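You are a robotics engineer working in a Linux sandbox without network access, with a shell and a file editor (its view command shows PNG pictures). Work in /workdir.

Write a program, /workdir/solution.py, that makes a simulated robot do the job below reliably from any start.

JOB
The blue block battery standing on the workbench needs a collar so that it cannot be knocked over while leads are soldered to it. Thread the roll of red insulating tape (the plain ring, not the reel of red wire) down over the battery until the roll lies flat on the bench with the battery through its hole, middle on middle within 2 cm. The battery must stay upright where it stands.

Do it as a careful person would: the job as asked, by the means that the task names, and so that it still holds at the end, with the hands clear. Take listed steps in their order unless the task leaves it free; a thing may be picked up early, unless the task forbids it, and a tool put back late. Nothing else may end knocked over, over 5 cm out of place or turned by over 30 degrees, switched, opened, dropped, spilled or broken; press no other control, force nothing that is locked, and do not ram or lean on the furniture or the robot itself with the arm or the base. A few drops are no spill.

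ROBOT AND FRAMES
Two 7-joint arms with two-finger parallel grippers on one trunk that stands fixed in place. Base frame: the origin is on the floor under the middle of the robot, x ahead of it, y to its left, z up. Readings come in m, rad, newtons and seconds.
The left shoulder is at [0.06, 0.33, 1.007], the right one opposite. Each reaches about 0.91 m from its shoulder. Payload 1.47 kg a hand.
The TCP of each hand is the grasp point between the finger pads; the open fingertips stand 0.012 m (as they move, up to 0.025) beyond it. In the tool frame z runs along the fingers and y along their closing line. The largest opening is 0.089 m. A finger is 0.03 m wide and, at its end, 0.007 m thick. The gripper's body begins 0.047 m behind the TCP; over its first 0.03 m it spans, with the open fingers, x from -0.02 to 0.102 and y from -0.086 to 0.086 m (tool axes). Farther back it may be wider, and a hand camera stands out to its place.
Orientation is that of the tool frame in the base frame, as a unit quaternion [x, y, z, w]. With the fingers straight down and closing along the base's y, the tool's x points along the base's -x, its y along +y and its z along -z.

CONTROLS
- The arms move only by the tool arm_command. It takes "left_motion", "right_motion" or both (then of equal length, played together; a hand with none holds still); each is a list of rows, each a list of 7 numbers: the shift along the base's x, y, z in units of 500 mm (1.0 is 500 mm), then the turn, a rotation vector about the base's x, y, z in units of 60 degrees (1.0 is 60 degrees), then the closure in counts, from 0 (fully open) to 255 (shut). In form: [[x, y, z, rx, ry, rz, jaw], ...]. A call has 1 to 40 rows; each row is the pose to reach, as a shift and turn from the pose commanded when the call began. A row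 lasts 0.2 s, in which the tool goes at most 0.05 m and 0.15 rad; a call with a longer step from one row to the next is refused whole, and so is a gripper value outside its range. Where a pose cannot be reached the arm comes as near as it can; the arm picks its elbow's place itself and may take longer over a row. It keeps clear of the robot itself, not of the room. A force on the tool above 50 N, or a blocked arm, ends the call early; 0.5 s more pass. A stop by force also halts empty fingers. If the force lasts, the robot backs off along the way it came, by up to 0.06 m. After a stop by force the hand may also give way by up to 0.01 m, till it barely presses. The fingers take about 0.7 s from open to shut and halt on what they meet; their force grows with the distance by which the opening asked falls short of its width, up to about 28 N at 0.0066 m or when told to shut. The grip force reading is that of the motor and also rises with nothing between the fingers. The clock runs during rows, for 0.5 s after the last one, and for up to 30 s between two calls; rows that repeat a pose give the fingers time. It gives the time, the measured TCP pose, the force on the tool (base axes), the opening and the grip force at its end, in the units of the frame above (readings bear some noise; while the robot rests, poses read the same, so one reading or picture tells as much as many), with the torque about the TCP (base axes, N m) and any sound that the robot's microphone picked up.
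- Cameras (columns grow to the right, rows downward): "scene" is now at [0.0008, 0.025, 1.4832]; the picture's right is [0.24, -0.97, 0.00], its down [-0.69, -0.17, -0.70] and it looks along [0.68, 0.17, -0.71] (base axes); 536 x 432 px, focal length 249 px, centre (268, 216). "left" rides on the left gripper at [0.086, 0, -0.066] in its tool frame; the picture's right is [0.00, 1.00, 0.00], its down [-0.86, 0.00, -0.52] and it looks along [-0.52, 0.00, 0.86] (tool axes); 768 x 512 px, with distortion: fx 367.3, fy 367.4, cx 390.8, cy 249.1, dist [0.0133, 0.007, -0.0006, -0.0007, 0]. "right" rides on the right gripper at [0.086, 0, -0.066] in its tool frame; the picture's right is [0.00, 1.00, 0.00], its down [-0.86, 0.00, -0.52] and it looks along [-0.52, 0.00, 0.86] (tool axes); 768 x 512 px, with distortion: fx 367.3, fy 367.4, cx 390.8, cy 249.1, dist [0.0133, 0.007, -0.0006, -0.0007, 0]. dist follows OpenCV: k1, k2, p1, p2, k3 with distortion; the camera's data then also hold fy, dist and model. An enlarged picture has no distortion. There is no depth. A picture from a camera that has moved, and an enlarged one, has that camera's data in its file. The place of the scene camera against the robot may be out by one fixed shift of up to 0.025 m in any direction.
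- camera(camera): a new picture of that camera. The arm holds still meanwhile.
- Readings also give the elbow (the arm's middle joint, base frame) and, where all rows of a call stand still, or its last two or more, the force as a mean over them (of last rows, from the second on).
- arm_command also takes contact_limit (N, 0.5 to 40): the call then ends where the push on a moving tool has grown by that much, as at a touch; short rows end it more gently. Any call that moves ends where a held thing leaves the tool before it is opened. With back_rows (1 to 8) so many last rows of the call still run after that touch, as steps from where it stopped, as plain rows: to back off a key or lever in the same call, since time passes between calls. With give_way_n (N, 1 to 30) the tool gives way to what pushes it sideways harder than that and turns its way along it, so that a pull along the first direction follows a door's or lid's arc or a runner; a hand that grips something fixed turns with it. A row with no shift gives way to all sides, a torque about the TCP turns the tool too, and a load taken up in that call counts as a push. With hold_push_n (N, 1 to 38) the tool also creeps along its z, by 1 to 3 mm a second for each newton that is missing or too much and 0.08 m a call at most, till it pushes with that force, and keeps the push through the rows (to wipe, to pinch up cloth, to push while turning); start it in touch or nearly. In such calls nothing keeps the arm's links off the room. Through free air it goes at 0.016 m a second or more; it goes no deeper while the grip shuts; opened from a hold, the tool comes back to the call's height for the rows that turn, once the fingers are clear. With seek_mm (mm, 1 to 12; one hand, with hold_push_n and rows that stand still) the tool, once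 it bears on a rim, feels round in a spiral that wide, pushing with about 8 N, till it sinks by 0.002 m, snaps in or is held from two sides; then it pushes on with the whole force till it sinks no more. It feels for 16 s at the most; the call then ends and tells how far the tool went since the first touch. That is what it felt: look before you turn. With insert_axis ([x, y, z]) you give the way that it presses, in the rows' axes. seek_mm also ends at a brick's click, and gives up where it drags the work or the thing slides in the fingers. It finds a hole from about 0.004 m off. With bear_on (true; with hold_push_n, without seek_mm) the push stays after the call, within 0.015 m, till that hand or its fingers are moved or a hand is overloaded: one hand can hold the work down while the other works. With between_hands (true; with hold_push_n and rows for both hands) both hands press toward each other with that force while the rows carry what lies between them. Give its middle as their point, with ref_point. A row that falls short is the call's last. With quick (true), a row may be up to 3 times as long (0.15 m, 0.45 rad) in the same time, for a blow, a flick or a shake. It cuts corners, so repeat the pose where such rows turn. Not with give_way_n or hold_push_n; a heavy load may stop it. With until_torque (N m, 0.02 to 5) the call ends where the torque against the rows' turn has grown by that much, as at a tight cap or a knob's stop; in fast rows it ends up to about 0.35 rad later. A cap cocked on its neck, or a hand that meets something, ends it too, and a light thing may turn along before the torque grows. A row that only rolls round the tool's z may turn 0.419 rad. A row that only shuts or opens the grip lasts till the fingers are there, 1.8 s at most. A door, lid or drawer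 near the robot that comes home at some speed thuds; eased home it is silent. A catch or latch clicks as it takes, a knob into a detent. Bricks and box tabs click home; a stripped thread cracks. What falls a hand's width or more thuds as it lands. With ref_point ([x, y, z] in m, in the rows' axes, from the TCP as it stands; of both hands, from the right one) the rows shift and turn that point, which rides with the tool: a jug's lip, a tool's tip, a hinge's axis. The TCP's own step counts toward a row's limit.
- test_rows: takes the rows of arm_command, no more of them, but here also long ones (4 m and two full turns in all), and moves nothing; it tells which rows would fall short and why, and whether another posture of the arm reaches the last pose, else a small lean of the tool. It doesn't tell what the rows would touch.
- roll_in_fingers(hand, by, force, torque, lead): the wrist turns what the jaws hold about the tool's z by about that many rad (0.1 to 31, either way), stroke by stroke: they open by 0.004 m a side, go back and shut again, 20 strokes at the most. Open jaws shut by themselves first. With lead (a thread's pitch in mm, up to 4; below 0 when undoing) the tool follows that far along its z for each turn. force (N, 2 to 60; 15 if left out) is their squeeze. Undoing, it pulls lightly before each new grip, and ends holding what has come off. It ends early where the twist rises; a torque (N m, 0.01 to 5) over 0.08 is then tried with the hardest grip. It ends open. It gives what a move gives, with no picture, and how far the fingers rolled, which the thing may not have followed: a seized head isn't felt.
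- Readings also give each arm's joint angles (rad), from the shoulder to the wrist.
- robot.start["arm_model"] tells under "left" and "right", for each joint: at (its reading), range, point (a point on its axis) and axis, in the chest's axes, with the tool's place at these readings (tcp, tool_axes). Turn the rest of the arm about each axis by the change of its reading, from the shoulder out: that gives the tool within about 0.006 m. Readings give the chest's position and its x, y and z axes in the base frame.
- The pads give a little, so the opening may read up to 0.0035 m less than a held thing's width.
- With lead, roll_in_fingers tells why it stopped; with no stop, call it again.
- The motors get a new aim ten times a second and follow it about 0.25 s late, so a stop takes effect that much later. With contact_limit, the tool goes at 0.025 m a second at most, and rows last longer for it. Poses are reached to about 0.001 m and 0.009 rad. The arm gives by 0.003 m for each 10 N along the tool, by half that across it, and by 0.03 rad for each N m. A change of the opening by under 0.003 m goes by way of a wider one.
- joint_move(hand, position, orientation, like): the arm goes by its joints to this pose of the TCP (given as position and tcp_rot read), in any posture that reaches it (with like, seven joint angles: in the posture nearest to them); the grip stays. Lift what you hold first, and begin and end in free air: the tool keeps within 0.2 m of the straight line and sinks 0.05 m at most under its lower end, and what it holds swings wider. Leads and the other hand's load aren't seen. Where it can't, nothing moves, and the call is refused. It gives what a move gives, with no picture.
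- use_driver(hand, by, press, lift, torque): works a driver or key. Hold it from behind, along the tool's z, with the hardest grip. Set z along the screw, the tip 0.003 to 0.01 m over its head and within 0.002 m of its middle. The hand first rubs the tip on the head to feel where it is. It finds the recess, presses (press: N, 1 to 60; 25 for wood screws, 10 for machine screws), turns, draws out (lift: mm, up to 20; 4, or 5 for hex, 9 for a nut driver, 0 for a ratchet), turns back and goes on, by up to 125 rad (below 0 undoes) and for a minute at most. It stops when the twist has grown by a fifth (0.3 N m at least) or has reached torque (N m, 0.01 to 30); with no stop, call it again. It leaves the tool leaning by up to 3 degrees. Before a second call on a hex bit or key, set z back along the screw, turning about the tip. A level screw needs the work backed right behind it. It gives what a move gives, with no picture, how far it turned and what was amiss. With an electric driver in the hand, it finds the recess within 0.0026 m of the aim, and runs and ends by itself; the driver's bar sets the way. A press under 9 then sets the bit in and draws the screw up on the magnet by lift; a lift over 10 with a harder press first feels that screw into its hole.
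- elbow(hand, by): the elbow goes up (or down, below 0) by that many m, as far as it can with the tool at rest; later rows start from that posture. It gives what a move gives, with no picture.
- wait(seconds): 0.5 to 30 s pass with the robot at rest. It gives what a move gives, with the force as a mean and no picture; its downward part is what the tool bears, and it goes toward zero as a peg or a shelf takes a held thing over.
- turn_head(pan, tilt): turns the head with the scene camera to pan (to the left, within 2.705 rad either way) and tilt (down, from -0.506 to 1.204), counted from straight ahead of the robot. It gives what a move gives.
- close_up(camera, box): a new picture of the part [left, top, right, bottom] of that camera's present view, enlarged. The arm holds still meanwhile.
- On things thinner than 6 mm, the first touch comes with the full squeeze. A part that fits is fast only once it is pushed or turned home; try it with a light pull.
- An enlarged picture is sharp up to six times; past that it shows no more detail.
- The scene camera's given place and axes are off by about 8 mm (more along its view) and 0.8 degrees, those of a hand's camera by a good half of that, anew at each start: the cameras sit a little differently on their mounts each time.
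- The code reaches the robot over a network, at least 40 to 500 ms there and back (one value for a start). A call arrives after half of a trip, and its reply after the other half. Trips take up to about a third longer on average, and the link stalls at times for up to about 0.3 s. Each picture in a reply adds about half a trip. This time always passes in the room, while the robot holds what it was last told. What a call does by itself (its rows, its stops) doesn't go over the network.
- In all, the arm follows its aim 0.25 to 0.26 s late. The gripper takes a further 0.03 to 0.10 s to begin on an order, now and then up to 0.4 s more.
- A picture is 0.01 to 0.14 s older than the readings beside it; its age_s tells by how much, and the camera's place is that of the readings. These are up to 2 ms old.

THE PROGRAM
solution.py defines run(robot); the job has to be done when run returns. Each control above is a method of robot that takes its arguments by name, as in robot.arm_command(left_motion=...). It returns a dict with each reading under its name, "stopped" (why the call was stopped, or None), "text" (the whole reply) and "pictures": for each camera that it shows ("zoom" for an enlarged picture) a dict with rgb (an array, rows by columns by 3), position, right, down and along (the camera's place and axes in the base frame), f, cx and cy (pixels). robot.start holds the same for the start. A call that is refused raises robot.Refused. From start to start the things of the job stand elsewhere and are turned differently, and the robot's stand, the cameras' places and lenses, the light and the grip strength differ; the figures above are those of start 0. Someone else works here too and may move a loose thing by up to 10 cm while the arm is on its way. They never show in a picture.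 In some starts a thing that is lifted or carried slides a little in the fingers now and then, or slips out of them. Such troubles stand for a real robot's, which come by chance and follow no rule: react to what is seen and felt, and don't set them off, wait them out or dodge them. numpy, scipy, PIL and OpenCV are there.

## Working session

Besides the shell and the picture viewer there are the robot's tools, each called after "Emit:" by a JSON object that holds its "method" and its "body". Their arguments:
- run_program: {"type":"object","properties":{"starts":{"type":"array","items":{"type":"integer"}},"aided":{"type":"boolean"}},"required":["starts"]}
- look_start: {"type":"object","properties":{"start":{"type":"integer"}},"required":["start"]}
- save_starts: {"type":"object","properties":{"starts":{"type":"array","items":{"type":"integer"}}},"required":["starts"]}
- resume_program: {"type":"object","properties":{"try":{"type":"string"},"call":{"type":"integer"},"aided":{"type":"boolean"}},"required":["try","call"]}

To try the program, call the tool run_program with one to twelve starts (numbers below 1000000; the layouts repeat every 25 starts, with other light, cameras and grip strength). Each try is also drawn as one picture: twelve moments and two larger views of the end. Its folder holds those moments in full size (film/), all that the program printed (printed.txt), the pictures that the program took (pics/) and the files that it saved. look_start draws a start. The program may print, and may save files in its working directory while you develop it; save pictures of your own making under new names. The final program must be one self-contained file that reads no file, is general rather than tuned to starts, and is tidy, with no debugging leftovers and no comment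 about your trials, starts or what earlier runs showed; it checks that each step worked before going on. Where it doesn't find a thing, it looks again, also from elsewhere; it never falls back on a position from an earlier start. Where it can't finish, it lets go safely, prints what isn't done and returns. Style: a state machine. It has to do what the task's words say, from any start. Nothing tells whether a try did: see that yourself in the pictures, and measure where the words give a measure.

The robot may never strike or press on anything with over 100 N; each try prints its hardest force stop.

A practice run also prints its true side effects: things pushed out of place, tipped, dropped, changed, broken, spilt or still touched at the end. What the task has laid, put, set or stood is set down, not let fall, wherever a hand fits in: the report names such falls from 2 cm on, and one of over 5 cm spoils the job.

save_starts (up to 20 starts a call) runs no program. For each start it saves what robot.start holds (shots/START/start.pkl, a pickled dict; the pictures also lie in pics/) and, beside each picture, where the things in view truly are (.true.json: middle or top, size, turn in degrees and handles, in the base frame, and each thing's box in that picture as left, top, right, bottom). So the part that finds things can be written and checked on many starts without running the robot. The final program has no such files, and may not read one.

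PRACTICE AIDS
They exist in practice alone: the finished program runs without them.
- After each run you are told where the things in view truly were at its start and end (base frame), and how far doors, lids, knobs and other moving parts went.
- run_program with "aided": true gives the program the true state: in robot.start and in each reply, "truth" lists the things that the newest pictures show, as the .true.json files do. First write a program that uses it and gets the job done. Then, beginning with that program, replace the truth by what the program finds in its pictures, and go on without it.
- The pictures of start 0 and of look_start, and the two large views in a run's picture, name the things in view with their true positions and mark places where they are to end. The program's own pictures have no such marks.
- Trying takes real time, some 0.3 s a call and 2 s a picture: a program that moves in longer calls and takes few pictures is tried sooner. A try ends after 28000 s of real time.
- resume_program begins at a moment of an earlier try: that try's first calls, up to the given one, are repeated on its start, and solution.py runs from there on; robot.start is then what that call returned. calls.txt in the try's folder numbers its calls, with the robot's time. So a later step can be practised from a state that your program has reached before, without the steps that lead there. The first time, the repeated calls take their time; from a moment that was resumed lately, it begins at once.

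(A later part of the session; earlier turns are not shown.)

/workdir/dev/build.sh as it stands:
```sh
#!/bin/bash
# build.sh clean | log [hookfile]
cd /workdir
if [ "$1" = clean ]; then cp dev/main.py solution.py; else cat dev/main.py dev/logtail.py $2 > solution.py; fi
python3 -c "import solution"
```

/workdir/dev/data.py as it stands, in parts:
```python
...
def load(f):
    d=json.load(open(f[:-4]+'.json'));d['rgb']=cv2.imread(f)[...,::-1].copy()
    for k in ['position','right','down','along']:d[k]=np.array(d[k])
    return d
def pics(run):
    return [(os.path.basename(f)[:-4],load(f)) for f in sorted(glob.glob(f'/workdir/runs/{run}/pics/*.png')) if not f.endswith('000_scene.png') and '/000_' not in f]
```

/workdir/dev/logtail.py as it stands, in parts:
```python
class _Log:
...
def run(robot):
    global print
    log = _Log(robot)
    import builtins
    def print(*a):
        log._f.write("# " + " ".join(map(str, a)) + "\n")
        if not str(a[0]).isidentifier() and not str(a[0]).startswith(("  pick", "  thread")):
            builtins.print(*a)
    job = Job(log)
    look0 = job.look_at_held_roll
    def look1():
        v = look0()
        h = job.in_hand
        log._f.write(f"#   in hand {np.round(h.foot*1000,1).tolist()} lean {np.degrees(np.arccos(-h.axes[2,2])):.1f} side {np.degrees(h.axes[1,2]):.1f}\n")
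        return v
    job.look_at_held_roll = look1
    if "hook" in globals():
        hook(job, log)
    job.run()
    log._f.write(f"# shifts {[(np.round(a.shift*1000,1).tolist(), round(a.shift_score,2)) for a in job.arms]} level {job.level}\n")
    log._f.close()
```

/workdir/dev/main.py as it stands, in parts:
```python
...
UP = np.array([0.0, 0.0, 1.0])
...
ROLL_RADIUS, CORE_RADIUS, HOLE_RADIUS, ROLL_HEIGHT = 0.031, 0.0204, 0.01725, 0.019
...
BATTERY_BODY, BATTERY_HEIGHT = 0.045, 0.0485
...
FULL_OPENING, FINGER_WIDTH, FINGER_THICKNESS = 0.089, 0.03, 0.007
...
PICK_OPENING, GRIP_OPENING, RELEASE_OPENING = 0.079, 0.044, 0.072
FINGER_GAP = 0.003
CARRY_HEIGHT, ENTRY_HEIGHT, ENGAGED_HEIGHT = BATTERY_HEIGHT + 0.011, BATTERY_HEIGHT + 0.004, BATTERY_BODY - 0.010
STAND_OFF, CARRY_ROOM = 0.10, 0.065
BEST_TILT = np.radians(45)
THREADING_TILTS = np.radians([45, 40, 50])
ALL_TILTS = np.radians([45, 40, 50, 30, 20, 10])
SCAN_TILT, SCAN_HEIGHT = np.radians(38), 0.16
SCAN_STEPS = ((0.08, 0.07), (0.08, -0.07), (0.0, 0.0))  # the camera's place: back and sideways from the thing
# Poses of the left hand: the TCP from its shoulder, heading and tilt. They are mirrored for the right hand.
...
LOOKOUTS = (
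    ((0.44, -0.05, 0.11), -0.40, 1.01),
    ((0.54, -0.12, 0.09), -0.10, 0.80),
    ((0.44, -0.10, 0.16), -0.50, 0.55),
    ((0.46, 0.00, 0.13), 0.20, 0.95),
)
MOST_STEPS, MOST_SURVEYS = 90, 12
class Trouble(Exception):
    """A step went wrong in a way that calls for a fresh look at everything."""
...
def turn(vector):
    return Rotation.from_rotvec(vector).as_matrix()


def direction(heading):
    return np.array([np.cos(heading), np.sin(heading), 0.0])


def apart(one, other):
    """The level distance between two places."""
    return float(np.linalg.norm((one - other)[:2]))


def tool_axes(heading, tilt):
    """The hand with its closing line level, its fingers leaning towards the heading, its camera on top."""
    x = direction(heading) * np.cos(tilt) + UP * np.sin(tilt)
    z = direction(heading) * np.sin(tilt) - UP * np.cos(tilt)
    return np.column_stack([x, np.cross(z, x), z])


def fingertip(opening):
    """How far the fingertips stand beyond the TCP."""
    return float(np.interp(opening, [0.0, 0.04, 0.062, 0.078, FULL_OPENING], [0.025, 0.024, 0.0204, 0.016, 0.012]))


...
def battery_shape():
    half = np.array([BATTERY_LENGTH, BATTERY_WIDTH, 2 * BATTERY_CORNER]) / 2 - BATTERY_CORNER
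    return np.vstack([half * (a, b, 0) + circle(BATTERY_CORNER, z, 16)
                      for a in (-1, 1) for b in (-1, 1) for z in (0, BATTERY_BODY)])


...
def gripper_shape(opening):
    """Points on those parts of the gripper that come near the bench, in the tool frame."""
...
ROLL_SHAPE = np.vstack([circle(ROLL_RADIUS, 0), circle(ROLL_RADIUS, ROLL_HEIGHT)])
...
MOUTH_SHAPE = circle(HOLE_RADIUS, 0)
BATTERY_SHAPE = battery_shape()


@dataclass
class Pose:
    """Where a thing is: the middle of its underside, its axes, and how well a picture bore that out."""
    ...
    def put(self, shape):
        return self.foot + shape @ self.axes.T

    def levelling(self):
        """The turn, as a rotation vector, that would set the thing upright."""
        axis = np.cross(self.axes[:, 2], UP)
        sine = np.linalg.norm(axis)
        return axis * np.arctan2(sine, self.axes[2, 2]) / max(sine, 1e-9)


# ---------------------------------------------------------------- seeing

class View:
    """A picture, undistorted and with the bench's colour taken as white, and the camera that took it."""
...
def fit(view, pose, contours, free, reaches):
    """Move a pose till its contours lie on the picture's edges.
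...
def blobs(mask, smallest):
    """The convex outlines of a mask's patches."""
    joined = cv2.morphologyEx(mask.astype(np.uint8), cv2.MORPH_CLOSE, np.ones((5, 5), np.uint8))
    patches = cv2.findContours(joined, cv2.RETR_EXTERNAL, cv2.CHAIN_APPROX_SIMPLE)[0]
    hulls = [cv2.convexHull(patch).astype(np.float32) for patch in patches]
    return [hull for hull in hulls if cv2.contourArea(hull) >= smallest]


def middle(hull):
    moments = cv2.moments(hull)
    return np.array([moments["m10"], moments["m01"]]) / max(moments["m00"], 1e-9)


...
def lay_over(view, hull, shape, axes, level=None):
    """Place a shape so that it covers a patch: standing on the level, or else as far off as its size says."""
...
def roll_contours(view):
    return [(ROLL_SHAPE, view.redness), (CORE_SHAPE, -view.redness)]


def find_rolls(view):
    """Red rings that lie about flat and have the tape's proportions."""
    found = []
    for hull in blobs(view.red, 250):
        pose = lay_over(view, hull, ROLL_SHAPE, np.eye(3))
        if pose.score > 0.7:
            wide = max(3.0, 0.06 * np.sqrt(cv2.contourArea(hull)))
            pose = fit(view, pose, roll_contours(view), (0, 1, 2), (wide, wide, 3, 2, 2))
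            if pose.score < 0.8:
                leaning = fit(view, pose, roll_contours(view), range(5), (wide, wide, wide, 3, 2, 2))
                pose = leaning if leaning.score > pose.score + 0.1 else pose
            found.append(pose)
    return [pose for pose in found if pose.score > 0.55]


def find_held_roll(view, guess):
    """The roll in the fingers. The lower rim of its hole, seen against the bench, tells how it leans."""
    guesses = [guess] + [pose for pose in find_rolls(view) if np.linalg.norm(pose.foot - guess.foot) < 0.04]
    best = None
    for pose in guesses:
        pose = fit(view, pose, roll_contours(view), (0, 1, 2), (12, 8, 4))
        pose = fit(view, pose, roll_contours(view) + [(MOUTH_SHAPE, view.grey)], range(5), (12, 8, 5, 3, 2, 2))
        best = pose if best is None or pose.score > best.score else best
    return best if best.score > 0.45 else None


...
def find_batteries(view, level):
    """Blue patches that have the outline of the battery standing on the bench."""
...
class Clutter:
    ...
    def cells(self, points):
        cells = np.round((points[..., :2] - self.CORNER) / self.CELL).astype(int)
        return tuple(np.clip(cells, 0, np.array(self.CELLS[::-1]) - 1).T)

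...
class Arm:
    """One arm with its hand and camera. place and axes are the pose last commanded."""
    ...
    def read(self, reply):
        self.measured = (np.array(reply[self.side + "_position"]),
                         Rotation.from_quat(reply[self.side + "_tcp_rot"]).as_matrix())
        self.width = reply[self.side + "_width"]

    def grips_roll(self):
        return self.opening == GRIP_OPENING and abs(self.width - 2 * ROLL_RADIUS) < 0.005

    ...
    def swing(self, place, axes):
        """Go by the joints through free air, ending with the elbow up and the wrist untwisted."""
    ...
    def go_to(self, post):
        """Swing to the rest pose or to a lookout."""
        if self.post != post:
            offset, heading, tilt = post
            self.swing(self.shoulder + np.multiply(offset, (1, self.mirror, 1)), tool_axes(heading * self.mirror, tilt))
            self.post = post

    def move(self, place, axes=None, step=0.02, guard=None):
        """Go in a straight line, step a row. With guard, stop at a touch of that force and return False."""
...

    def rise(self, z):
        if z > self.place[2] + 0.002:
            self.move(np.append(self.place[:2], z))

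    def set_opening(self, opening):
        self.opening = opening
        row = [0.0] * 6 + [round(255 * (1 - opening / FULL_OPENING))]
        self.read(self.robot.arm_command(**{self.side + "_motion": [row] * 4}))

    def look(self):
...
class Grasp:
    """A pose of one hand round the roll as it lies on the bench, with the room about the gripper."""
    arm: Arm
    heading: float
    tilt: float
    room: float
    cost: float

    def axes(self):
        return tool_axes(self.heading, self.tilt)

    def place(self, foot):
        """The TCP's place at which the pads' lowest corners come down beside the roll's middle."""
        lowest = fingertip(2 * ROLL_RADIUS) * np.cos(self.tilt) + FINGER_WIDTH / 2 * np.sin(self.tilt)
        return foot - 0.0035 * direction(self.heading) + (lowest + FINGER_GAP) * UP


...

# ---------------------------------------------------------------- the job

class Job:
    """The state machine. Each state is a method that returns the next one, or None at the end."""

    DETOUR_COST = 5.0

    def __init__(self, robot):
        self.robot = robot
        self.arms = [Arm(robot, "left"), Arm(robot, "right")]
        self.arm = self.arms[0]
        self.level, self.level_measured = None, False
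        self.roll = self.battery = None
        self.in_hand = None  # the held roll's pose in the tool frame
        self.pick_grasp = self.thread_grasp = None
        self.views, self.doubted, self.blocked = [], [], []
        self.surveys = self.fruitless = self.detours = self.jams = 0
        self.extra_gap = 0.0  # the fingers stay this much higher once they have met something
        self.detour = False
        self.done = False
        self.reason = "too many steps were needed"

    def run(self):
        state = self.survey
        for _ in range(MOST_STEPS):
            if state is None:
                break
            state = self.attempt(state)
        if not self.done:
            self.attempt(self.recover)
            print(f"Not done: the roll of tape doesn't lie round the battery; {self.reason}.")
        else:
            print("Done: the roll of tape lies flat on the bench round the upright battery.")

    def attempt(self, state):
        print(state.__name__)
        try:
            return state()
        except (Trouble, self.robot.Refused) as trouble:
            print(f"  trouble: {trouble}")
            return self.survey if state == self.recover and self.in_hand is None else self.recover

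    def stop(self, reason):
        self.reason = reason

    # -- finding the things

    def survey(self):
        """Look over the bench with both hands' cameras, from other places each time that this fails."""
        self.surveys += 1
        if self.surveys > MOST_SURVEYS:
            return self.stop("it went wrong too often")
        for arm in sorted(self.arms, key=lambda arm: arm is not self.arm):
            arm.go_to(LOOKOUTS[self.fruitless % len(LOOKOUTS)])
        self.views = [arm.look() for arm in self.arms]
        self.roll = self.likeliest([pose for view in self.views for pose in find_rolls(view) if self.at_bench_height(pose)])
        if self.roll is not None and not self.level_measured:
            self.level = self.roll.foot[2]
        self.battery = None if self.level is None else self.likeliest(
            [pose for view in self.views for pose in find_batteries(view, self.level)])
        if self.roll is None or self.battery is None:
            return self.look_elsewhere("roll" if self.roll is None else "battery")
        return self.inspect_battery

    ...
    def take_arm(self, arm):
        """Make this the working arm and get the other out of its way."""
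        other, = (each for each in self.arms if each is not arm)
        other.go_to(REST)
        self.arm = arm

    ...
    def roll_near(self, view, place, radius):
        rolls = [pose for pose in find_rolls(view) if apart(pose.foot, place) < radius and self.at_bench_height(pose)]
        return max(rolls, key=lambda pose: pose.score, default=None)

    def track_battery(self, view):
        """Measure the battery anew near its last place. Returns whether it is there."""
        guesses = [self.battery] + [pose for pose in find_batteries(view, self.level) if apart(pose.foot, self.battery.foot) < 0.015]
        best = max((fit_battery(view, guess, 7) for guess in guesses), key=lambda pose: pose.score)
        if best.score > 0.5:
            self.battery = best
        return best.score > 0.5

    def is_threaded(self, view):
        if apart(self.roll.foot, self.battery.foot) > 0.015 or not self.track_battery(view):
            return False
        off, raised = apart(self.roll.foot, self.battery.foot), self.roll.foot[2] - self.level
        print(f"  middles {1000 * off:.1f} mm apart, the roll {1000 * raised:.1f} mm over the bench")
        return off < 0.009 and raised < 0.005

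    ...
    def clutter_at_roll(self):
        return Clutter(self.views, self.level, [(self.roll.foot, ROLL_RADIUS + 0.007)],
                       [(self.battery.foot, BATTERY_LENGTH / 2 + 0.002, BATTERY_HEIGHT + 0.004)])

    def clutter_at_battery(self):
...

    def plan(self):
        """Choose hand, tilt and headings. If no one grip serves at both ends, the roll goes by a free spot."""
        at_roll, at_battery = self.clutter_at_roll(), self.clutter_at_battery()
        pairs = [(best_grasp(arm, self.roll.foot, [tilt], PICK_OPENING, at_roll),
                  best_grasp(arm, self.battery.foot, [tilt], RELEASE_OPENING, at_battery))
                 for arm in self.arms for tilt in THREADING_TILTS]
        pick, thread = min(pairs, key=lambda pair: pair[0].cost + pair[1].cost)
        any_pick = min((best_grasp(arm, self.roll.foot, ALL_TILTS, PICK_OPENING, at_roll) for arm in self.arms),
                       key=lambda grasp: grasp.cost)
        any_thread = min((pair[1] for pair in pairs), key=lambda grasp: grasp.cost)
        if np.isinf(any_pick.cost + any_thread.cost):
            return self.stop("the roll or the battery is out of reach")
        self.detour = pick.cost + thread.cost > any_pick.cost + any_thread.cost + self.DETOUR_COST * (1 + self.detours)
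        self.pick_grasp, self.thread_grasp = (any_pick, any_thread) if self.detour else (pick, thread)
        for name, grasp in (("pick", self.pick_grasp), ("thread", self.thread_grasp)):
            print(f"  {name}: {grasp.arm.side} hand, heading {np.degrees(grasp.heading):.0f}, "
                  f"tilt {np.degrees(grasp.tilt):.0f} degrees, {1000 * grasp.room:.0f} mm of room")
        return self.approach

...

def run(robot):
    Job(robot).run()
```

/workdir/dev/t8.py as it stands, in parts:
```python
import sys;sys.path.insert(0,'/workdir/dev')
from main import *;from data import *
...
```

View /tmp/m.png

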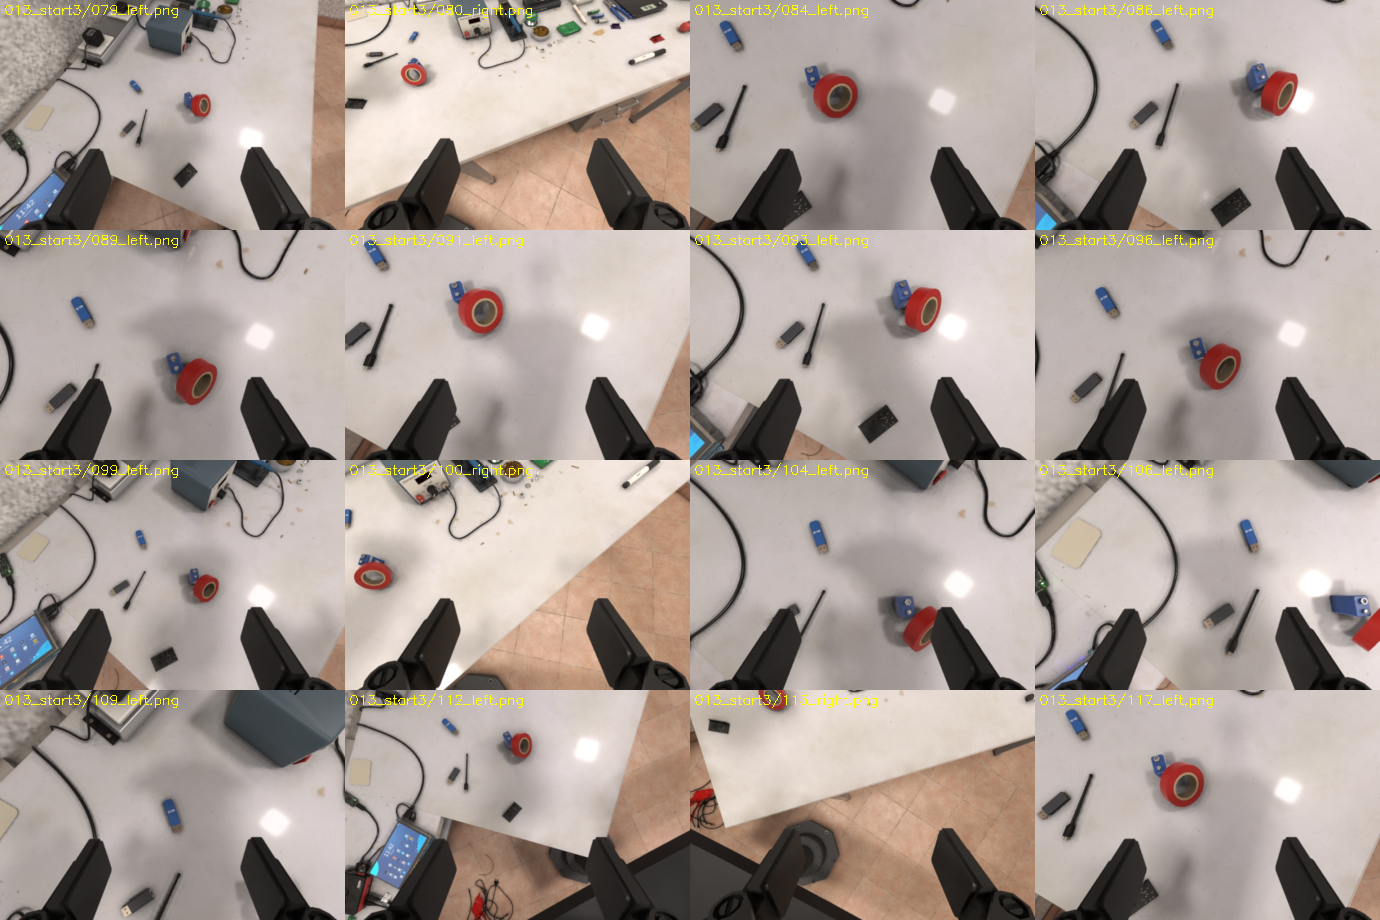

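```bash
cd /workdir && python3 - <<'EOF'
s=open('dev/main.py').read()
def rep(a,b,n=1):
    global s
    assert s.count(a)==n,(a,s.count(a))
    s=s.replace(a,b)
def cut(a,b,new):
    global s
    i=s.index(a);j=s.index(b,i)
    s=s[:i]+new+s[j:]

rep('''BATTERY_SHAPE = battery_shape()
''','''BATTERY_SHAPE = battery_shape()
LEANS = [turn(lean * direction(heading)) for lean in np.radians([20, 45, 70, 90]) for heading in np.arange(12) * np.pi / 6]
''')
cut('''    def levelling(self):''','''

# ---------------------------------------------------------------- seeing''','''    def lean(self):
        return float(np.arccos(min(1.0, self.axes[2, 2])))
''')
cut('''def find_rolls(view):''','''def find_held_roll''','''def fit_leaning_roll(view, guess, reaches):
    """Seen from its side, a roll shows no core; the outline alone then counts for less."""
    sight = (view.place - guess.foot) / np.linalg.norm(view.place - guess.foot)
    facing = sight @ guess.axes[:, 2] > 0.25
    pose = fit(view, guess, roll_contours(view)[:1 + facing], range(6), reaches)
    pose.score *= 0.9 if facing else 0.7
    return pose


def find_rolls(view):
    """Red rings that have the tape's proportions: lying flat, or else leaning on something."""
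    found = []
    for hull in blobs(view.red, 250):
        wide = max(3.0, 0.06 * np.sqrt(cv2.contourArea(hull)))
        reaches = (wide, wide, wide, 3, 2, 2)
        flat = lay_over(view, hull, ROLL_SHAPE, np.eye(3))
        poses = [fit(view, flat, roll_contours(view), (0, 1, 2), reaches)] if flat.score > 0.7 else []
        if not poses or poses[0].score < 0.8:
            guesses = sorted((lay_over(view, hull, ROLL_SHAPE, axes) for axes in LEANS), key=lambda pose: -pose.score)
            poses += [fit_leaning_roll(view, guess, reaches) for guess in guesses[:6] if guess.score > 0.8]
        found += sorted(poses, key=lambda pose: pose.score)[-1:]
    return [pose for pose in found if pose.score > 0.55]


''')
rep('''    guesses = [guess] + [pose for pose in find_rolls(view) if np.linalg.norm(pose.foot - guess.foot) < 0.04]
''','''    guesses = [guess] + [pose for pose in find_rolls(view) if np.linalg.norm(pose.foot - guess.foot) < 0.04]
''')
cut('''    def place(self, foot):''','''

# ---------------------------------------------------------------- the job''','''    def place(self, roll):
        """The TCP's place at which the pads' lowest corners come down beside the roll's middle."""
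        lowest = fingertip(2 * ROLL_RADIUS) * np.cos(self.tilt) + FINGER_WIDTH / 2 * np.sin(self.tilt)
        centre = roll.put(ROLL_SHAPE).mean(0)
        return centre - 0.0035 * direction(self.heading) + (lowest + FINGER_GAP - ROLL_HEIGHT / 2) * UP


def best_grasp(arm, roll, tilts, opening, clutter):
    """The reachable hand pose about a roll that keeps best clear of everything else."""
    shape, bearing = gripper_shape(opening), arm.bearing(roll.foot)
    best = Grasp(arm, bearing, tilts[0], np.inf)
    for tilt in tilts:
        for swerve in np.radians(np.arange(-70, 71, 5)):
            grasp = Grasp(arm, bearing + swerve, tilt, np.inf)
            place, axes = grasp.place(roll), grasp.axes()
            strain = max(arm.strain(place, axes), arm.strain(place + CARRY_HEIGHT * UP, axes))
            crowding = max(0.0, 1 - clutter.room(place + shape @ axes.T).min() / GRIPPER_ROOM)
            askew = roll.axes[:, 2] @ axes[:, 1]
            grasp.cost = strain + 1.5 * swerve ** 2 + 2 * abs(tilt - BEST_TILT) + 12 * crowding ** 2 + 30 * askew ** 2
            best = grasp if grasp.cost < best.cost else best
    return best
''')
rep('''    """A pose of one hand round the roll as it lies on the bench, with the room about the gripper."""
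    arm: Arm
    heading: float
    tilt: float
    room: float
''','''    """A pose of one hand round the roll as it lies on the bench, and how awkward that is."""
    arm: Arm
    heading: float
    tilt: float
''')
rep("STAND_OFF, CARRY_ROOM = 0.10, 0.065\n","STAND_OFF, CARRY_ROOM, GRIPPER_ROOM = 0.10, 0.065, 0.018\n")
rep('''ALL_TILTS = np.radians([45, 40, 50, 30, 20, 10])
''','''ALL_TILTS = np.radians([45, 40, 50, 30, 20, 10])
TILT_TOLERANCE = np.radians(11)
''')
cut('''class Job:''','''    # -- finding the things''','''class Job:
    """The state machine. Each state is a method that returns the next one, or None at the end."""

    DETOUR_COST = 5.0

    def __init__(self, robot):
        self.robot = robot
        self.arms = [Arm(robot, "left"), Arm(robot, "right")]
        self.arm = self.arms[0]
        self.level, self.level_measured = None, False  # the bench's height
        self.roll = self.battery = None  # their poses on the bench
        self.in_hand = None  # the held roll's pose in the tool frame
        self.pick_grasp = self.thread_grasp = None
        self.detour = False  # whether the roll is to be laid down and gripped anew before it is threaded
        self.extra_gap = 0.0  # the fingers stay this much higher once they have met something
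        self.views, self.doubted, self.used_spots = [], [], []
        self.surveys = self.fruitless = self.jams = 0
        self.done = False
        self.reason = "too many steps were needed"

    def run(self):
        state = self.survey
        for _ in range(MOST_STEPS):
            state = self.attempt(state)
            if state is None:
                break
        if self.holding():
            self.attempt(self.set_aside)
        if self.holding():
            self.attempt(self.put_down)
        self.attempt(self.withdraw)
        if self.done:
            print("Done: the roll of tape lies flat on the bench round the upright battery.")
        else:
            print(f"Not done: the roll of tape doesn't lie round the battery; {self.reason}.")

    def attempt(self, state):
        print(state.__name__)
        try:
            return state()
        except (Trouble, self.robot.Refused) as trouble:
            print(f"  trouble: {trouble}")
            return self.set_aside if self.holding() else self.recover

    def give_up(self, reason):
        self.reason = reason

    def holding(self):
        return self.in_hand is not None and self.arm.grips_roll()

''')
s=s.replace("self.stop(","self.give_up(")
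cut('''    def plan(self):''','''def run(robot):''','''    def threading_grasp(self, arm, tilt, clutter):
        return best_grasp(arm, Pose(self.battery.foot, np.eye(3)), [tilt], RELEASE_OPENING, clutter)

    def plan(self):
        """Choose hand, tilt and headings. If no one grip serves at both ends, the roll goes by a free spot."""
        at_roll, at_battery = self.clutter_at_roll(), self.clutter_at_battery()
        pairs = [(best_grasp(arm, self.roll, [tilt], PICK_OPENING, at_roll), self.threading_grasp(arm, tilt, at_battery))
                 for arm in self.arms for tilt in THREADING_TILTS]
        pick, thread = min(pairs, key=lambda pair: pair[0].cost + pair[1].cost)
        any_pick = min((best_grasp(arm, self.roll, ALL_TILTS, PICK_OPENING, at_roll) for arm in self.arms),
                       key=lambda grasp: grasp.cost)
        any_thread = min((pair[1] for pair in pairs), key=lambda grasp: grasp.cost)
        if np.isinf(any_pick.cost + any_thread.cost):
            return self.give_up("the roll or the battery is out of reach")
        saving = pick.cost + thread.cost - any_pick.cost - any_thread.cost
        self.detour = saving > self.DETOUR_COST or self.roll.lean() > TILT_TOLERANCE
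        self.pick_grasp, self.thread_grasp = (any_pick, any_thread) if self.detour else (pick, thread)
        return self.approach

    # -- picking the roll up

    def approach(self):
        """Lower the open fingers beside the roll, looking on the way whether it still lies there."""
        grasp, planned = self.pick_grasp, self.roll.foot
        self.take_arm(grasp.arm)
        self.arm.swing(np.append(grasp.place(self.roll)[:2], self.level + SCAN_HEIGHT), grasp.axes())
        self.arm.set_opening(PICK_OPENING)
        for height, step, guard in ((CARRY_HEIGHT + 0.01, 0.02, None), (0.027, 0.005, 4.0), (self.extra_gap, 0.003, 3.0)):
            if not self.arm.move(grasp.place(self.roll) + height * UP, grasp.axes(), step, guard):
                self.extra_gap = min(self.extra_gap + 0.002, 0.006)
                raise Trouble("the fingers met something on the way down to the roll")
            roll = self.roll_near(self.arm.look(), planned, 0.012 + ROLL_HEIGHT * np.sin(self.roll.lean()))
            if roll is None:
                raise Trouble("the roll is no longer where it lay")
            self.roll = Pose(np.append(roll.foot[:2], max(roll.foot[2], self.level - 0.002)), roll.axes)
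        return self.grip

    def grip(self):
        self.arm.set_opening(GRIP_OPENING)
        if not self.arm.grips_roll():
            raise Trouble("the fingers didn't close on the roll")
        self.note_in_hand(self.roll)
        self.lift_roll()
        self.look_at_held_roll()
        return self.set_aside if self.detour else self.carry

    # -- the roll in the hand

    def note_in_hand(self, roll):
        place, axes = self.arm.measured
        self.in_hand = Pose((roll.foot - place) @ axes, axes.T @ roll.axes)

    def held_roll(self):
        place, axes = self.arm.measured
        return Pose(place + axes @ self.in_hand.foot, axes @ self.in_hand.axes)

    def held_height(self):
        return self.held_roll().put(ROLL_SHAPE)[:, 2].min() - self.level

    def level_tilt(self):
        """The hand's tilt at which the held roll is level."""
        return float(np.arctan2(self.in_hand.axes[0, 2], -self.in_hand.axes[2, 2]))

    def look_at_held_roll(self):
        """Measure how the roll now sits in the fingers. Returns the picture."""
        view = self.arm.look()
        roll = find_held_roll(view, self.held_roll())
        if roll is None:
            raise Trouble("the roll isn't seen in the fingers")
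        self.note_in_hand(roll)
        return view

    def lift_roll(self, step=0.02):
        self.arm.rise(self.arm.place[2] + CARRY_HEIGHT - self.held_height(), step)

    def lower_roll(self, height, step, guard, aside=0.0):
        return self.arm.move(self.arm.place + aside + (height - self.held_height()) * UP, None, step, guard)

    def bring_roll(self, place, height, axes, step=0.025, guard=None):
        """Move the held roll till its lowest point is at a height over a place on the bench."""
        shape = self.in_hand.put(ROLL_SHAPE) @ axes.T
        offset = np.append(shape.mean(0)[:2], shape[:, 2].min())
        return self.arm.move(np.append(place[:2], self.level + height) - offset, axes, step, guard)

    def carry_roll(self, goal, axes):
        """Take the held roll across the bench, by a bend if that keeps it clear of the battery and of tall things."""
        self.lift_roll()
        clutter = self.clutter_at_roll()
        start, goal = (np.append(place[:2], self.level + CARRY_HEIGHT) for place in (self.held_roll().foot, goal))
        halfway, across = (start + goal) / 2, np.cross(UP, goal - start) / max(apart(start, goal), 1e-6)
        half_turned = turn(Rotation.from_matrix(axes @ self.arm.axes.T).as_rotvec() / 2) @ self.arm.axes

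        def cost(bend):
            path = np.vstack([np.linspace(start, bend, 20), np.linspace(bend, goal, 20)])
            crowding = np.mean(np.maximum(0.0, CARRY_ROOM - clutter.room(path)))
            off_bench = clutter.bare_radius[clutter.cells(bend)] < 0.02
            out_of_reach = np.isinf(self.arm.strain(bend + 0.03 * UP, half_turned))
            return (apart(start, bend) + apart(bend, goal)) * (1 + 200 * crowding) + 0.2 * off_bench + out_of_reach

        bend = min((halfway + offset * across for offset in np.linspace(-0.12, 0.12, 9)), key=cost)
        if apart(bend, halfway) > 0.01:
            self.bring_roll(bend, CARRY_HEIGHT, half_turned)
        self.bring_roll(goal, CARRY_HEIGHT, axes)

    # -- threading

    def threading_axes(self):
        """The hand's axes with the roll level. Small leans are left as they are."""
        grasp, tilt = self.thread_grasp, self.level_tilt()
        if abs(tilt - BEST_TILT) > TILT_TOLERANCE:
            raise Trouble("the roll has turned in the fingers")
        if abs(tilt - grasp.tilt) > np.radians(1.5):
            grasp.tilt = tilt
        return grasp.axes()

    def carry(self):
        """Bring the roll to just short of the battery and see whether that still stands there."""
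        self.carry_roll(self.battery.foot - STAND_OFF * direction(self.thread_grasp.heading), self.threading_axes())
        return self.align if self.track_battery(self.look_at_held_roll()) else self.seek_battery

    def seek_battery(self):
        """The battery has gone from its place: look for it and plan anew, with the roll in the hand."""
        here, axes = self.held_roll().foot, self.threading_axes()
        for back, side in ((0.0, 0.0), (0.04, 0.05), (0.04, -0.05)):
            self.bring_roll(here - back * direction(self.thread_grasp.heading) + side * axes[:, 1], CARRY_HEIGHT, axes)
            view = self.look_at_held_roll()
            self.views.append(view)
            near = [pose for pose in find_batteries(view, self.level)
                    if pose.score > 0.6 and apart(pose.foot, self.battery.foot) < 0.15]
            if near:
                self.battery = max(near, key=lambda pose: pose.score)
                grasp = self.threading_grasp(self.arm, self.thread_grasp.tilt, self.clutter_at_battery())
                if grasp.cost > self.DETOUR_COST:
                    break
                self.thread_grasp = grasp
                return self.carry
        return self.set_aside

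    def align(self):
        """Hover over the battery and shift till it is seen in the middle of the hole."""
        if self.held_height() < CARRY_HEIGHT - 0.004:
            self.lift_roll()
        self.bring_roll(self.battery.foot, CARRY_HEIGHT, self.threading_axes(), 0.015)
        for attempt in range(9):
            if not self.track_battery(self.look_at_held_roll()):
                return self.carry
            roll = self.held_roll()
            off = apart(roll.foot, self.battery.foot)
            if self.held_height() < ENTRY_HEIGHT + 0.003 and off < 0.0007 + 0.0001 * attempt and roll.lean() < np.radians(2.5):
                return self.thread
            lag = self.arm.place - self.arm.measured[0]
            height = ENTRY_HEIGHT if off < 0.004 else CARRY_HEIGHT
            if self.held_height() < BATTERY_HEIGHT + 0.001:
                self.lift_roll(0.005)
            elif not self.bring_roll(self.battery.foot + 0.6 * lag, height, self.threading_axes(), 0.003, 2.5):
                self.lift_roll(0.005)
        raise Trouble("the hole couldn't be brought over the battery")

    def thread(self):
        """Lower the roll over the battery's top, look, and go on down till it bears on the bench."""
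        if not self.lower_roll(ENGAGED_HEIGHT, 0.002, 2.0) or not self.track_battery(self.look_at_held_roll()):
            return self.back_off
        off = (self.battery.foot - self.held_roll().foot) * (1, 1, 0)
        if np.linalg.norm(off) > 0.008:
            return self.back_off
        self.lower_roll(-0.005, 0.003, 2.5, 0.6 * off)
        return self.release if self.held_height() < 0.012 else self.back_off

    def back_off(self):
        """The roll met something too early: draw it straight up again."""
        self.jams += 1
        self.lift_roll(0.005)
        return self.align if self.jams % 4 else self.set_aside

    def let_go(self):
        self.arm.set_opening(RELEASE_OPENING)
        self.in_hand = None
        self.arm.move(self.arm.place + (CARRY_HEIGHT + 0.01) * UP, step=0.012)

    def release(self):
        """Let go, lift the hand and see how the roll lies."""
        self.let_go()
        view = self.arm.look()
        roll = self.roll_near(view, self.battery.foot, 0.02)
        if roll is None:
            raise Trouble("the roll isn't seen at the battery")
        self.roll = roll
        if not self.is_threaded(view):
            raise Trouble("the roll doesn't lie flat round the battery")
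        return self.finish

    def finish(self):
        self.done = True

    # -- setting the roll down elsewhere, and starting over

    def free_spot(self, tilt):
        """A wide patch of bare bench, clear of the battery, that this hand and the threading hand reach well."""
        clutter = self.clutter_at_roll()
        here, best, least = self.held_roll().foot, None, np.inf
        for (x, y), room in zip(clutter.places[::6, ::6].reshape(-1, 2), clutter.bare_radius[::6, ::6].ravel()):
            spot = np.array([x, y, self.level])
            if room < 0.045 or apart(spot, self.battery.foot) < 0.13 or any(apart(spot, used) < 0.05 for used in self.used_spots):
                continue
            cost = 2 * apart(spot, here) + 40 * max(0.0, 0.085 - room) + sum(
                arm.strain(spot + 0.03 * UP, tool_axes(arm.bearing(spot), lean))
                for arm, lean in ((self.arm, tilt), (self.thread_grasp.arm, BEST_TILT)))
            best, least = (spot, cost) if cost < least else (best, least)
        return best

    def set_aside(self):
        """Lay the roll on a free spot, as level as the hand can hold it, to be gripped afresh."""
        tilt = np.clip(self.level_tilt(), ALL_TILTS.min(), ALL_TILTS.max())
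        spot = self.free_spot(tilt)
        if spot is None:
            return self.put_down
        self.used_spots.append(spot)
        self.carry_roll(spot, tool_axes(self.arm.bearing(spot), tilt))
        self.lower_roll(-0.008, 0.004, 3.0)
        if self.held_height() > 0.015:
            raise Trouble("something is in the way under the roll")
        self.let_go()
        return self.recover

    def put_down(self):
        """Lay the roll down right where it is."""
        self.lower_roll(-0.008, 0.004, 3.0)
        self.let_go()
        return self.recover

    def withdraw(self):
        """Take the empty hand straight up and away."""
        self.in_hand = None
        if self.arm.opening == GRIP_OPENING:
            self.arm.set_opening(RELEASE_OPENING)
        if self.level is not None:
            self.arm.rise(self.level + SCAN_HEIGHT)
        self.arm.set_opening(FULL_OPENING)
        self.arm.go_to(LOOKOUTS[0])

    def recover(self):
        self.attempt(self.withdraw)
        return self.survey


''')
rep('''    def rise(self, z):
        if z > self.place[2] + 0.002:
            self.move(np.append(self.place[:2], z))
''','''    def rise(self, z, step=0.02):
        if z > self.place[2] + 0.002:
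            self.move(np.append(self.place[:2], z), step=step)
''')
open('dev/main.py','w').write(s)

t=open('dev/logtail.py').read()
t=t.replace('''    if "hook" in globals():''','''    track0 = job.track_battery
    def track1(view):
        ok = track0(view)
        off = (job.battery.foot - job.held_roll().foot)[:2] * 1000 if job.in_hand is not None else 0
        log._f.write(f"#   battery {ok} score {job.battery.score:.2f} at {np.round(job.battery.foot[:2], 4).tolist()} off {np.round(off, 1)}\\n")
        return ok
    job.track_battery = track1
    plan0 = job.plan
    def plan():
        n = plan0()
        if n is not None:
            for name, g in (("pick", job.pick_grasp), ("thread", job.thread_grasp)):
                log._f.write(f"#   {name} {g.arm.side} h {np.degrees(g.heading):.0f} t {np.degrees(g.tilt):.0f} cost {g.cost:.1f}\\n")
            log._f.write(f"#   roll {np.round(job.roll.foot, 4).tolist()} lean {np.degrees(job.roll.lean()):.0f} score {job.roll.score:.2f} detour {job.detour}\\n")
        return n
    job.plan = plan
    if "hook" in globals():''')
t=t.replace("lean {np.degrees(np.arccos(-h.axes[2,2])):.1f}","lean {np.degrees(job.level_tilt()):.1f}")
open('dev/logtail.py','w').write(t)
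EOF
dev/build.sh log; cat > dev/t9.py <<'EOF'
import sys,time;sys.path.insert(0,'/workdir/dev')
from main import *;from data import *
np.set_printoptions(precision=3,suppress=True,linewidth=200)
sh={'left':np.array([0.1,-0.3,3.4])/1000,'right':np.array([-2,4.4,-.1])/1000}
for n,p in pics('013_start3')[23:60]:
    v=View(p);v.place+=sh[n[4:]]@v.axes
    t=time.time();rs=find_rolls(v)
    print(n,f'{time.time()-t:.2f}',*[f'{r.put(ROLL_SHAPE).mean(0)} n{r.axes[:,2]} {r.score:.2f} |' for r in rs])
EOF
python3 dev/t9.py
```

```text
079_left 0.05 [0.668 0.131 0.823] n[-0.595 -0.496  0.633] 0.90 |
080_right 0.13 [0.668 0.143 0.823] n[-0.61  -0.512  0.605] 0.87 |
084_left 0.05 [0.664 0.136 0.827] n[-0.588 -0.508  0.629] 0.89 |
086_left 0.05 [0.666 0.134 0.827] n[-0.595 -0.503  0.627] 0.90 |
089_left 0.06 [0.664 0.135 0.827] n[-0.595 -0.507  0.624] 0.87 |
091_left 0.06 [0.664 0.136 0.827] n[-0.587 -0.506  0.631] 0.89 |
093_left 0.07 [0.666 0.135 0.827] n[-0.595 -0.501  0.628] 0.90 |
096_left 0.06 [0.664 0.135 0.827] n[-0.594 -0.508  0.624] 0.87 |
099_left 0.05 [0.666 0.133 0.824] n[-0.598 -0.503  0.625] 0.90 |
100_right 0.05 [0.667 0.139 0.827] n[-0.6   -0.502  0.623] 0.88 |
104_left 0.03 [0.665 0.134 0.828] n[-0.595 -0.515  0.617] 0.59 |
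106_left 0.01
109_left 0.00
112_left 0.09 [0.666 0.134 0.824] n[-0.591 -0.512  0.623] 0.90 |
113_right 0.06 [0.667 0.141 0.823] n[-0.598 -0.514  0.615] 0.63 |
117_left 0.05 [0.665 0.136 0.825] n[-0.577 -0.481  0.66 ] 0.90 |
119_left 0.05 [0.665 0.134 0.827] n[-0.595 -0.502  0.627] 0.90 |
121_left 0.06 [0.664 0.135 0.828] n[-0.595 -0.507  0.624] 0.87 |
124_left 0.05 [0.664 0.136 0.827] n[-0.588 -0.504  0.632] 0.89 |
126_left 0.06 [0.665 0.135 0.827] n[-0.596 -0.502  0.627] 0.90 |
128_left 0.05 [0.664 0.135 0.827] n[-0.594 -0.507  0.625] 0.87 |
135_right 0.07 [0.667 0.138 0.829] n[-0.597 -0.504  0.624] 0.86 |
137_right 0.06 [0.667 0.139 0.829] n[-0.597 -0.502  0.626] 0.86 |
143_left 0.05 [0.668 0.131 0.822] n[-0.593 -0.495  0.636] 0.90 |
144_right 0.15 [0.668 0.143 0.824] n[-0.61  -0.509  0.608] 0.87 |
147_left 0.05 [0.664 0.136 0.827] n[-0.588 -0.506  0.63 ] 0.89 |
150_left 0.05 [0.665 0.134 0.826] n[-0.595 -0.504  0.627] 0.90 |
152_left 0.06 [0.664 0.135 0.827] n[-0.595 -0.506  0.624] 0.87 |
154_left 0.06 [0.664 0.136 0.827] n[-0.588 -0.507  0.63 ] 0.88 |
156_left 0.06 [0.665 0.135 0.827] n[-0.595 -0.502  0.628] 0.90 |
158_left 0.06 [0.664 0.135 0.827] n[-0.594 -0.507  0.624] 0.87 |
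162_left 0.06 [0.666 0.133 0.825] n[-0.596 -0.504  0.625] 0.90 |
163_right 0.06 [0.666 0.138 0.828] n[-0.602 -0.501  0.622] 0.88 |
166_left 0.03 [0.665 0.135 0.828] n[-0.595 -0.514  0.618] 0.59 |
169_left 0.01
171_left 0.00
174_left 0.08 [0.666 0.134 0.823] n[-0.593 -0.507  0.626] 0.90 |
```

```bash
cd /workdir && nproc && cat > dev/t10.py <<'EOF'
import sys,time,glob;sys.path.insert(0,'/workdir/dev')
from main import *;from data import *
from multiprocessing import Pool
np.set_printoptions(precision=3,suppress=True,linewidth=200)
def one(f):
    p=load(f);v=View(p)
    s=int(re.search(r'start(\d+)',f).group(1))%25
    rs=find_rolls(v);bs=find_batteries(v,0.8)
    out=[]
    for r in rs:
        if len(rs)>1 or r.lean()>0.15 or not 0.77<r.foot[2]<0.88: out.append(f'R {f[14:]} {r.foot} lean {np.degrees(r.lean()):.0f} {r.score:.2f}')
    for b in bs:
        if apart(b.foot,np.r_[TR[s][1],0])>0.025: out.append(f'B {f[14:]} {b.foot} {b.score:.2f}')
    return out
fs=[f for r in sys.argv[1:] for f in sorted(glob.glob(f'/workdir/runs/{r}/pics/*.png')) if 'scene' not in f and '/000_' not in f and 'zoom' not in f]
print(len(fs))
with Pool(4) as P:
    for o in P.imap(one,fs):
        for l in o:print(l)
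EOF
OMP_NUM_THREADS=1 python3 dev/t10.py '00[5-8]_*' '012_*' > /tmp/t10.txt; wc -l /tmp/t10.txt; grep -c ^R /tmp/t10.txt; grep ^R /tmp/t10.txt | awk '{print $NF, $0}' | sort -r | head -40; grep ^B /tmp/t10.txt | awk '{print $NF, $0}' | sort -r | head -20
```

```text
2
28 /tmp/t10.txt
22
1.00 R 012_start29/pics/089_left.png [0.736 0.026 0.793] lean 0 1.00
1.00 R 008_start34/pics/047_left.png [0.779 0.001 0.797] lean 0 1.00
1.00 R 008_start29/pics/082_left.png [0.778 0.007 0.796] lean 0 1.00
0.97 R 012_start29/pics/049_left.png [ 0.823 -0.188  0.793] lean 0 0.97
0.96 R 008_start29/pics/044_left.png [ 0.809 -0.149  0.793] lean 0 0.96
0.96 R 005_start1/pics/005_right.png [ 0.665 -0.024  0.789] lean 0 0.96
0.93 R 005_start1/pics/032_right.png [ 0.625 -0.084  0.791] lean 0 0.93
0.92 R 008_start26/pics/071_right.png [0.738 0.126 0.83 ] lean 0 0.92
0.90 R 006_start3/pics/042_right.png [0.704 0.161 0.835] lean 0 0.90
0.89 R 008_start28/pics/046_right.png [0.696 0.155 0.826] lean 0 0.89
0.80 R 008_start29/pics/091_left.png [0.78  0.003 0.792] lean 9 0.80
0.79 R 008_start29/pics/089_left.png [0.784 0.008 0.792] lean 15 0.79
0.67 R 008_start34/pics/047_left.png [ 1.342  0.201 -0.014] lean 62 0.67
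0.66 R 012_start29/pics/049_left.png [1.326 0.261 0.028] lean 59 0.66
0.65 R 012_start29/pics/089_left.png [1.332 0.265 0.023] lean 59 0.65
0.64 R 008_start29/pics/082_left.png [1.319 0.26  0.043] lean 59 0.64
0.62 R 008_start29/pics/044_left.png [1.305 0.257 0.068] lean 59 0.62
0.62 R 008_start28/pics/046_right.png [ 1.505 -0.184  0.263] lean 81 0.62
0.58 R 008_start26/pics/071_right.png [ 1.669 -0.297  0.173] lean 78 0.58
0.57 R 006_start3/pics/042_right.png [ 2.143 -0.45  -0.256] lean 88 0.57
0.57 R 005_start1/pics/005_right.png [ 2.107 -0.952  0.24 ] lean 70 0.57
0.55 R 005_start1/pics/032_right.png [ 2.101 -0.95   0.243] lean 70 0.55
0.65 B 012_start29/pics/062_right.png [ 0.997 -0.042  0.8  ] 0.65
0.47 B 007_start10/pics/010_left.png [0.812 0.201 0.8  ] 0.47
0.46 B 012_start29/pics/076_right.png [ 0.995 -0.045  0.8  ] 0.46
0.43 B 008_start35/pics/010_left.png [0.809 0.206 0.8  ] 0.43
0.42 B 012_start32/pics/048_left.png [0.838 0.17  0.8  ] 0.42
```

```bash
cd /workdir && cat > dev/hook_clutter.py <<'EOF'


def hook(job, log):
    seed = int(np.asarray(log.start["pictures"]["scene"]["rgb"], np.int64).sum())
    rng = np.random.default_rng(seed)
    state = {"done": False}
    carry0 = job.carry
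    def carry():
        if not state["done"]:
            state["done"] = True
            c = job.clutter_at_roll()
            cells = c.places[(c.distances[0] == 0) & (c.distances[4] > 0.06)]
            cells = [np.append(p, job.level) for p in cells]
            cells = [p for p in cells if apart(p, job.battery.foot) < 0.2 and job.arm.strain(p + 0.09 * UP, tool_axes(job.arm.bearing(p), job.pick_grasp.tilt)) < 0.5]
            if cells and MODE == "clutter":
                p = cells[rng.integers(len(cells))] + rng.uniform(-0.015, 0.015, 3) * (1, 1, 0)
                print(f"  DROP on {np.round(p, 3)}")
                job.carry_roll(p, tool_axes(job.arm.bearing(p), job.pick_grasp.tilt))
                job.lower_roll(0.018, 0.01, None)
            else:
                carry0()
                print("  DROP at battery")
                job.bring_roll(job.battery.foot - rng.uniform(0.034, 0.044) * direction(job.thread_grasp.heading), CARRY_HEIGHT, job.arm.axes, 0.015)
            job.arm.set_opening(0.07)
            job.arm.set_opening(GRIP_OPENING)
            raise Trouble("test drop")
        return carry0()
    job.carry = carry
MODE = "clutter"
EOF
dev/build.sh log dev/hook_clutter.py
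```

```text
(no output)
```

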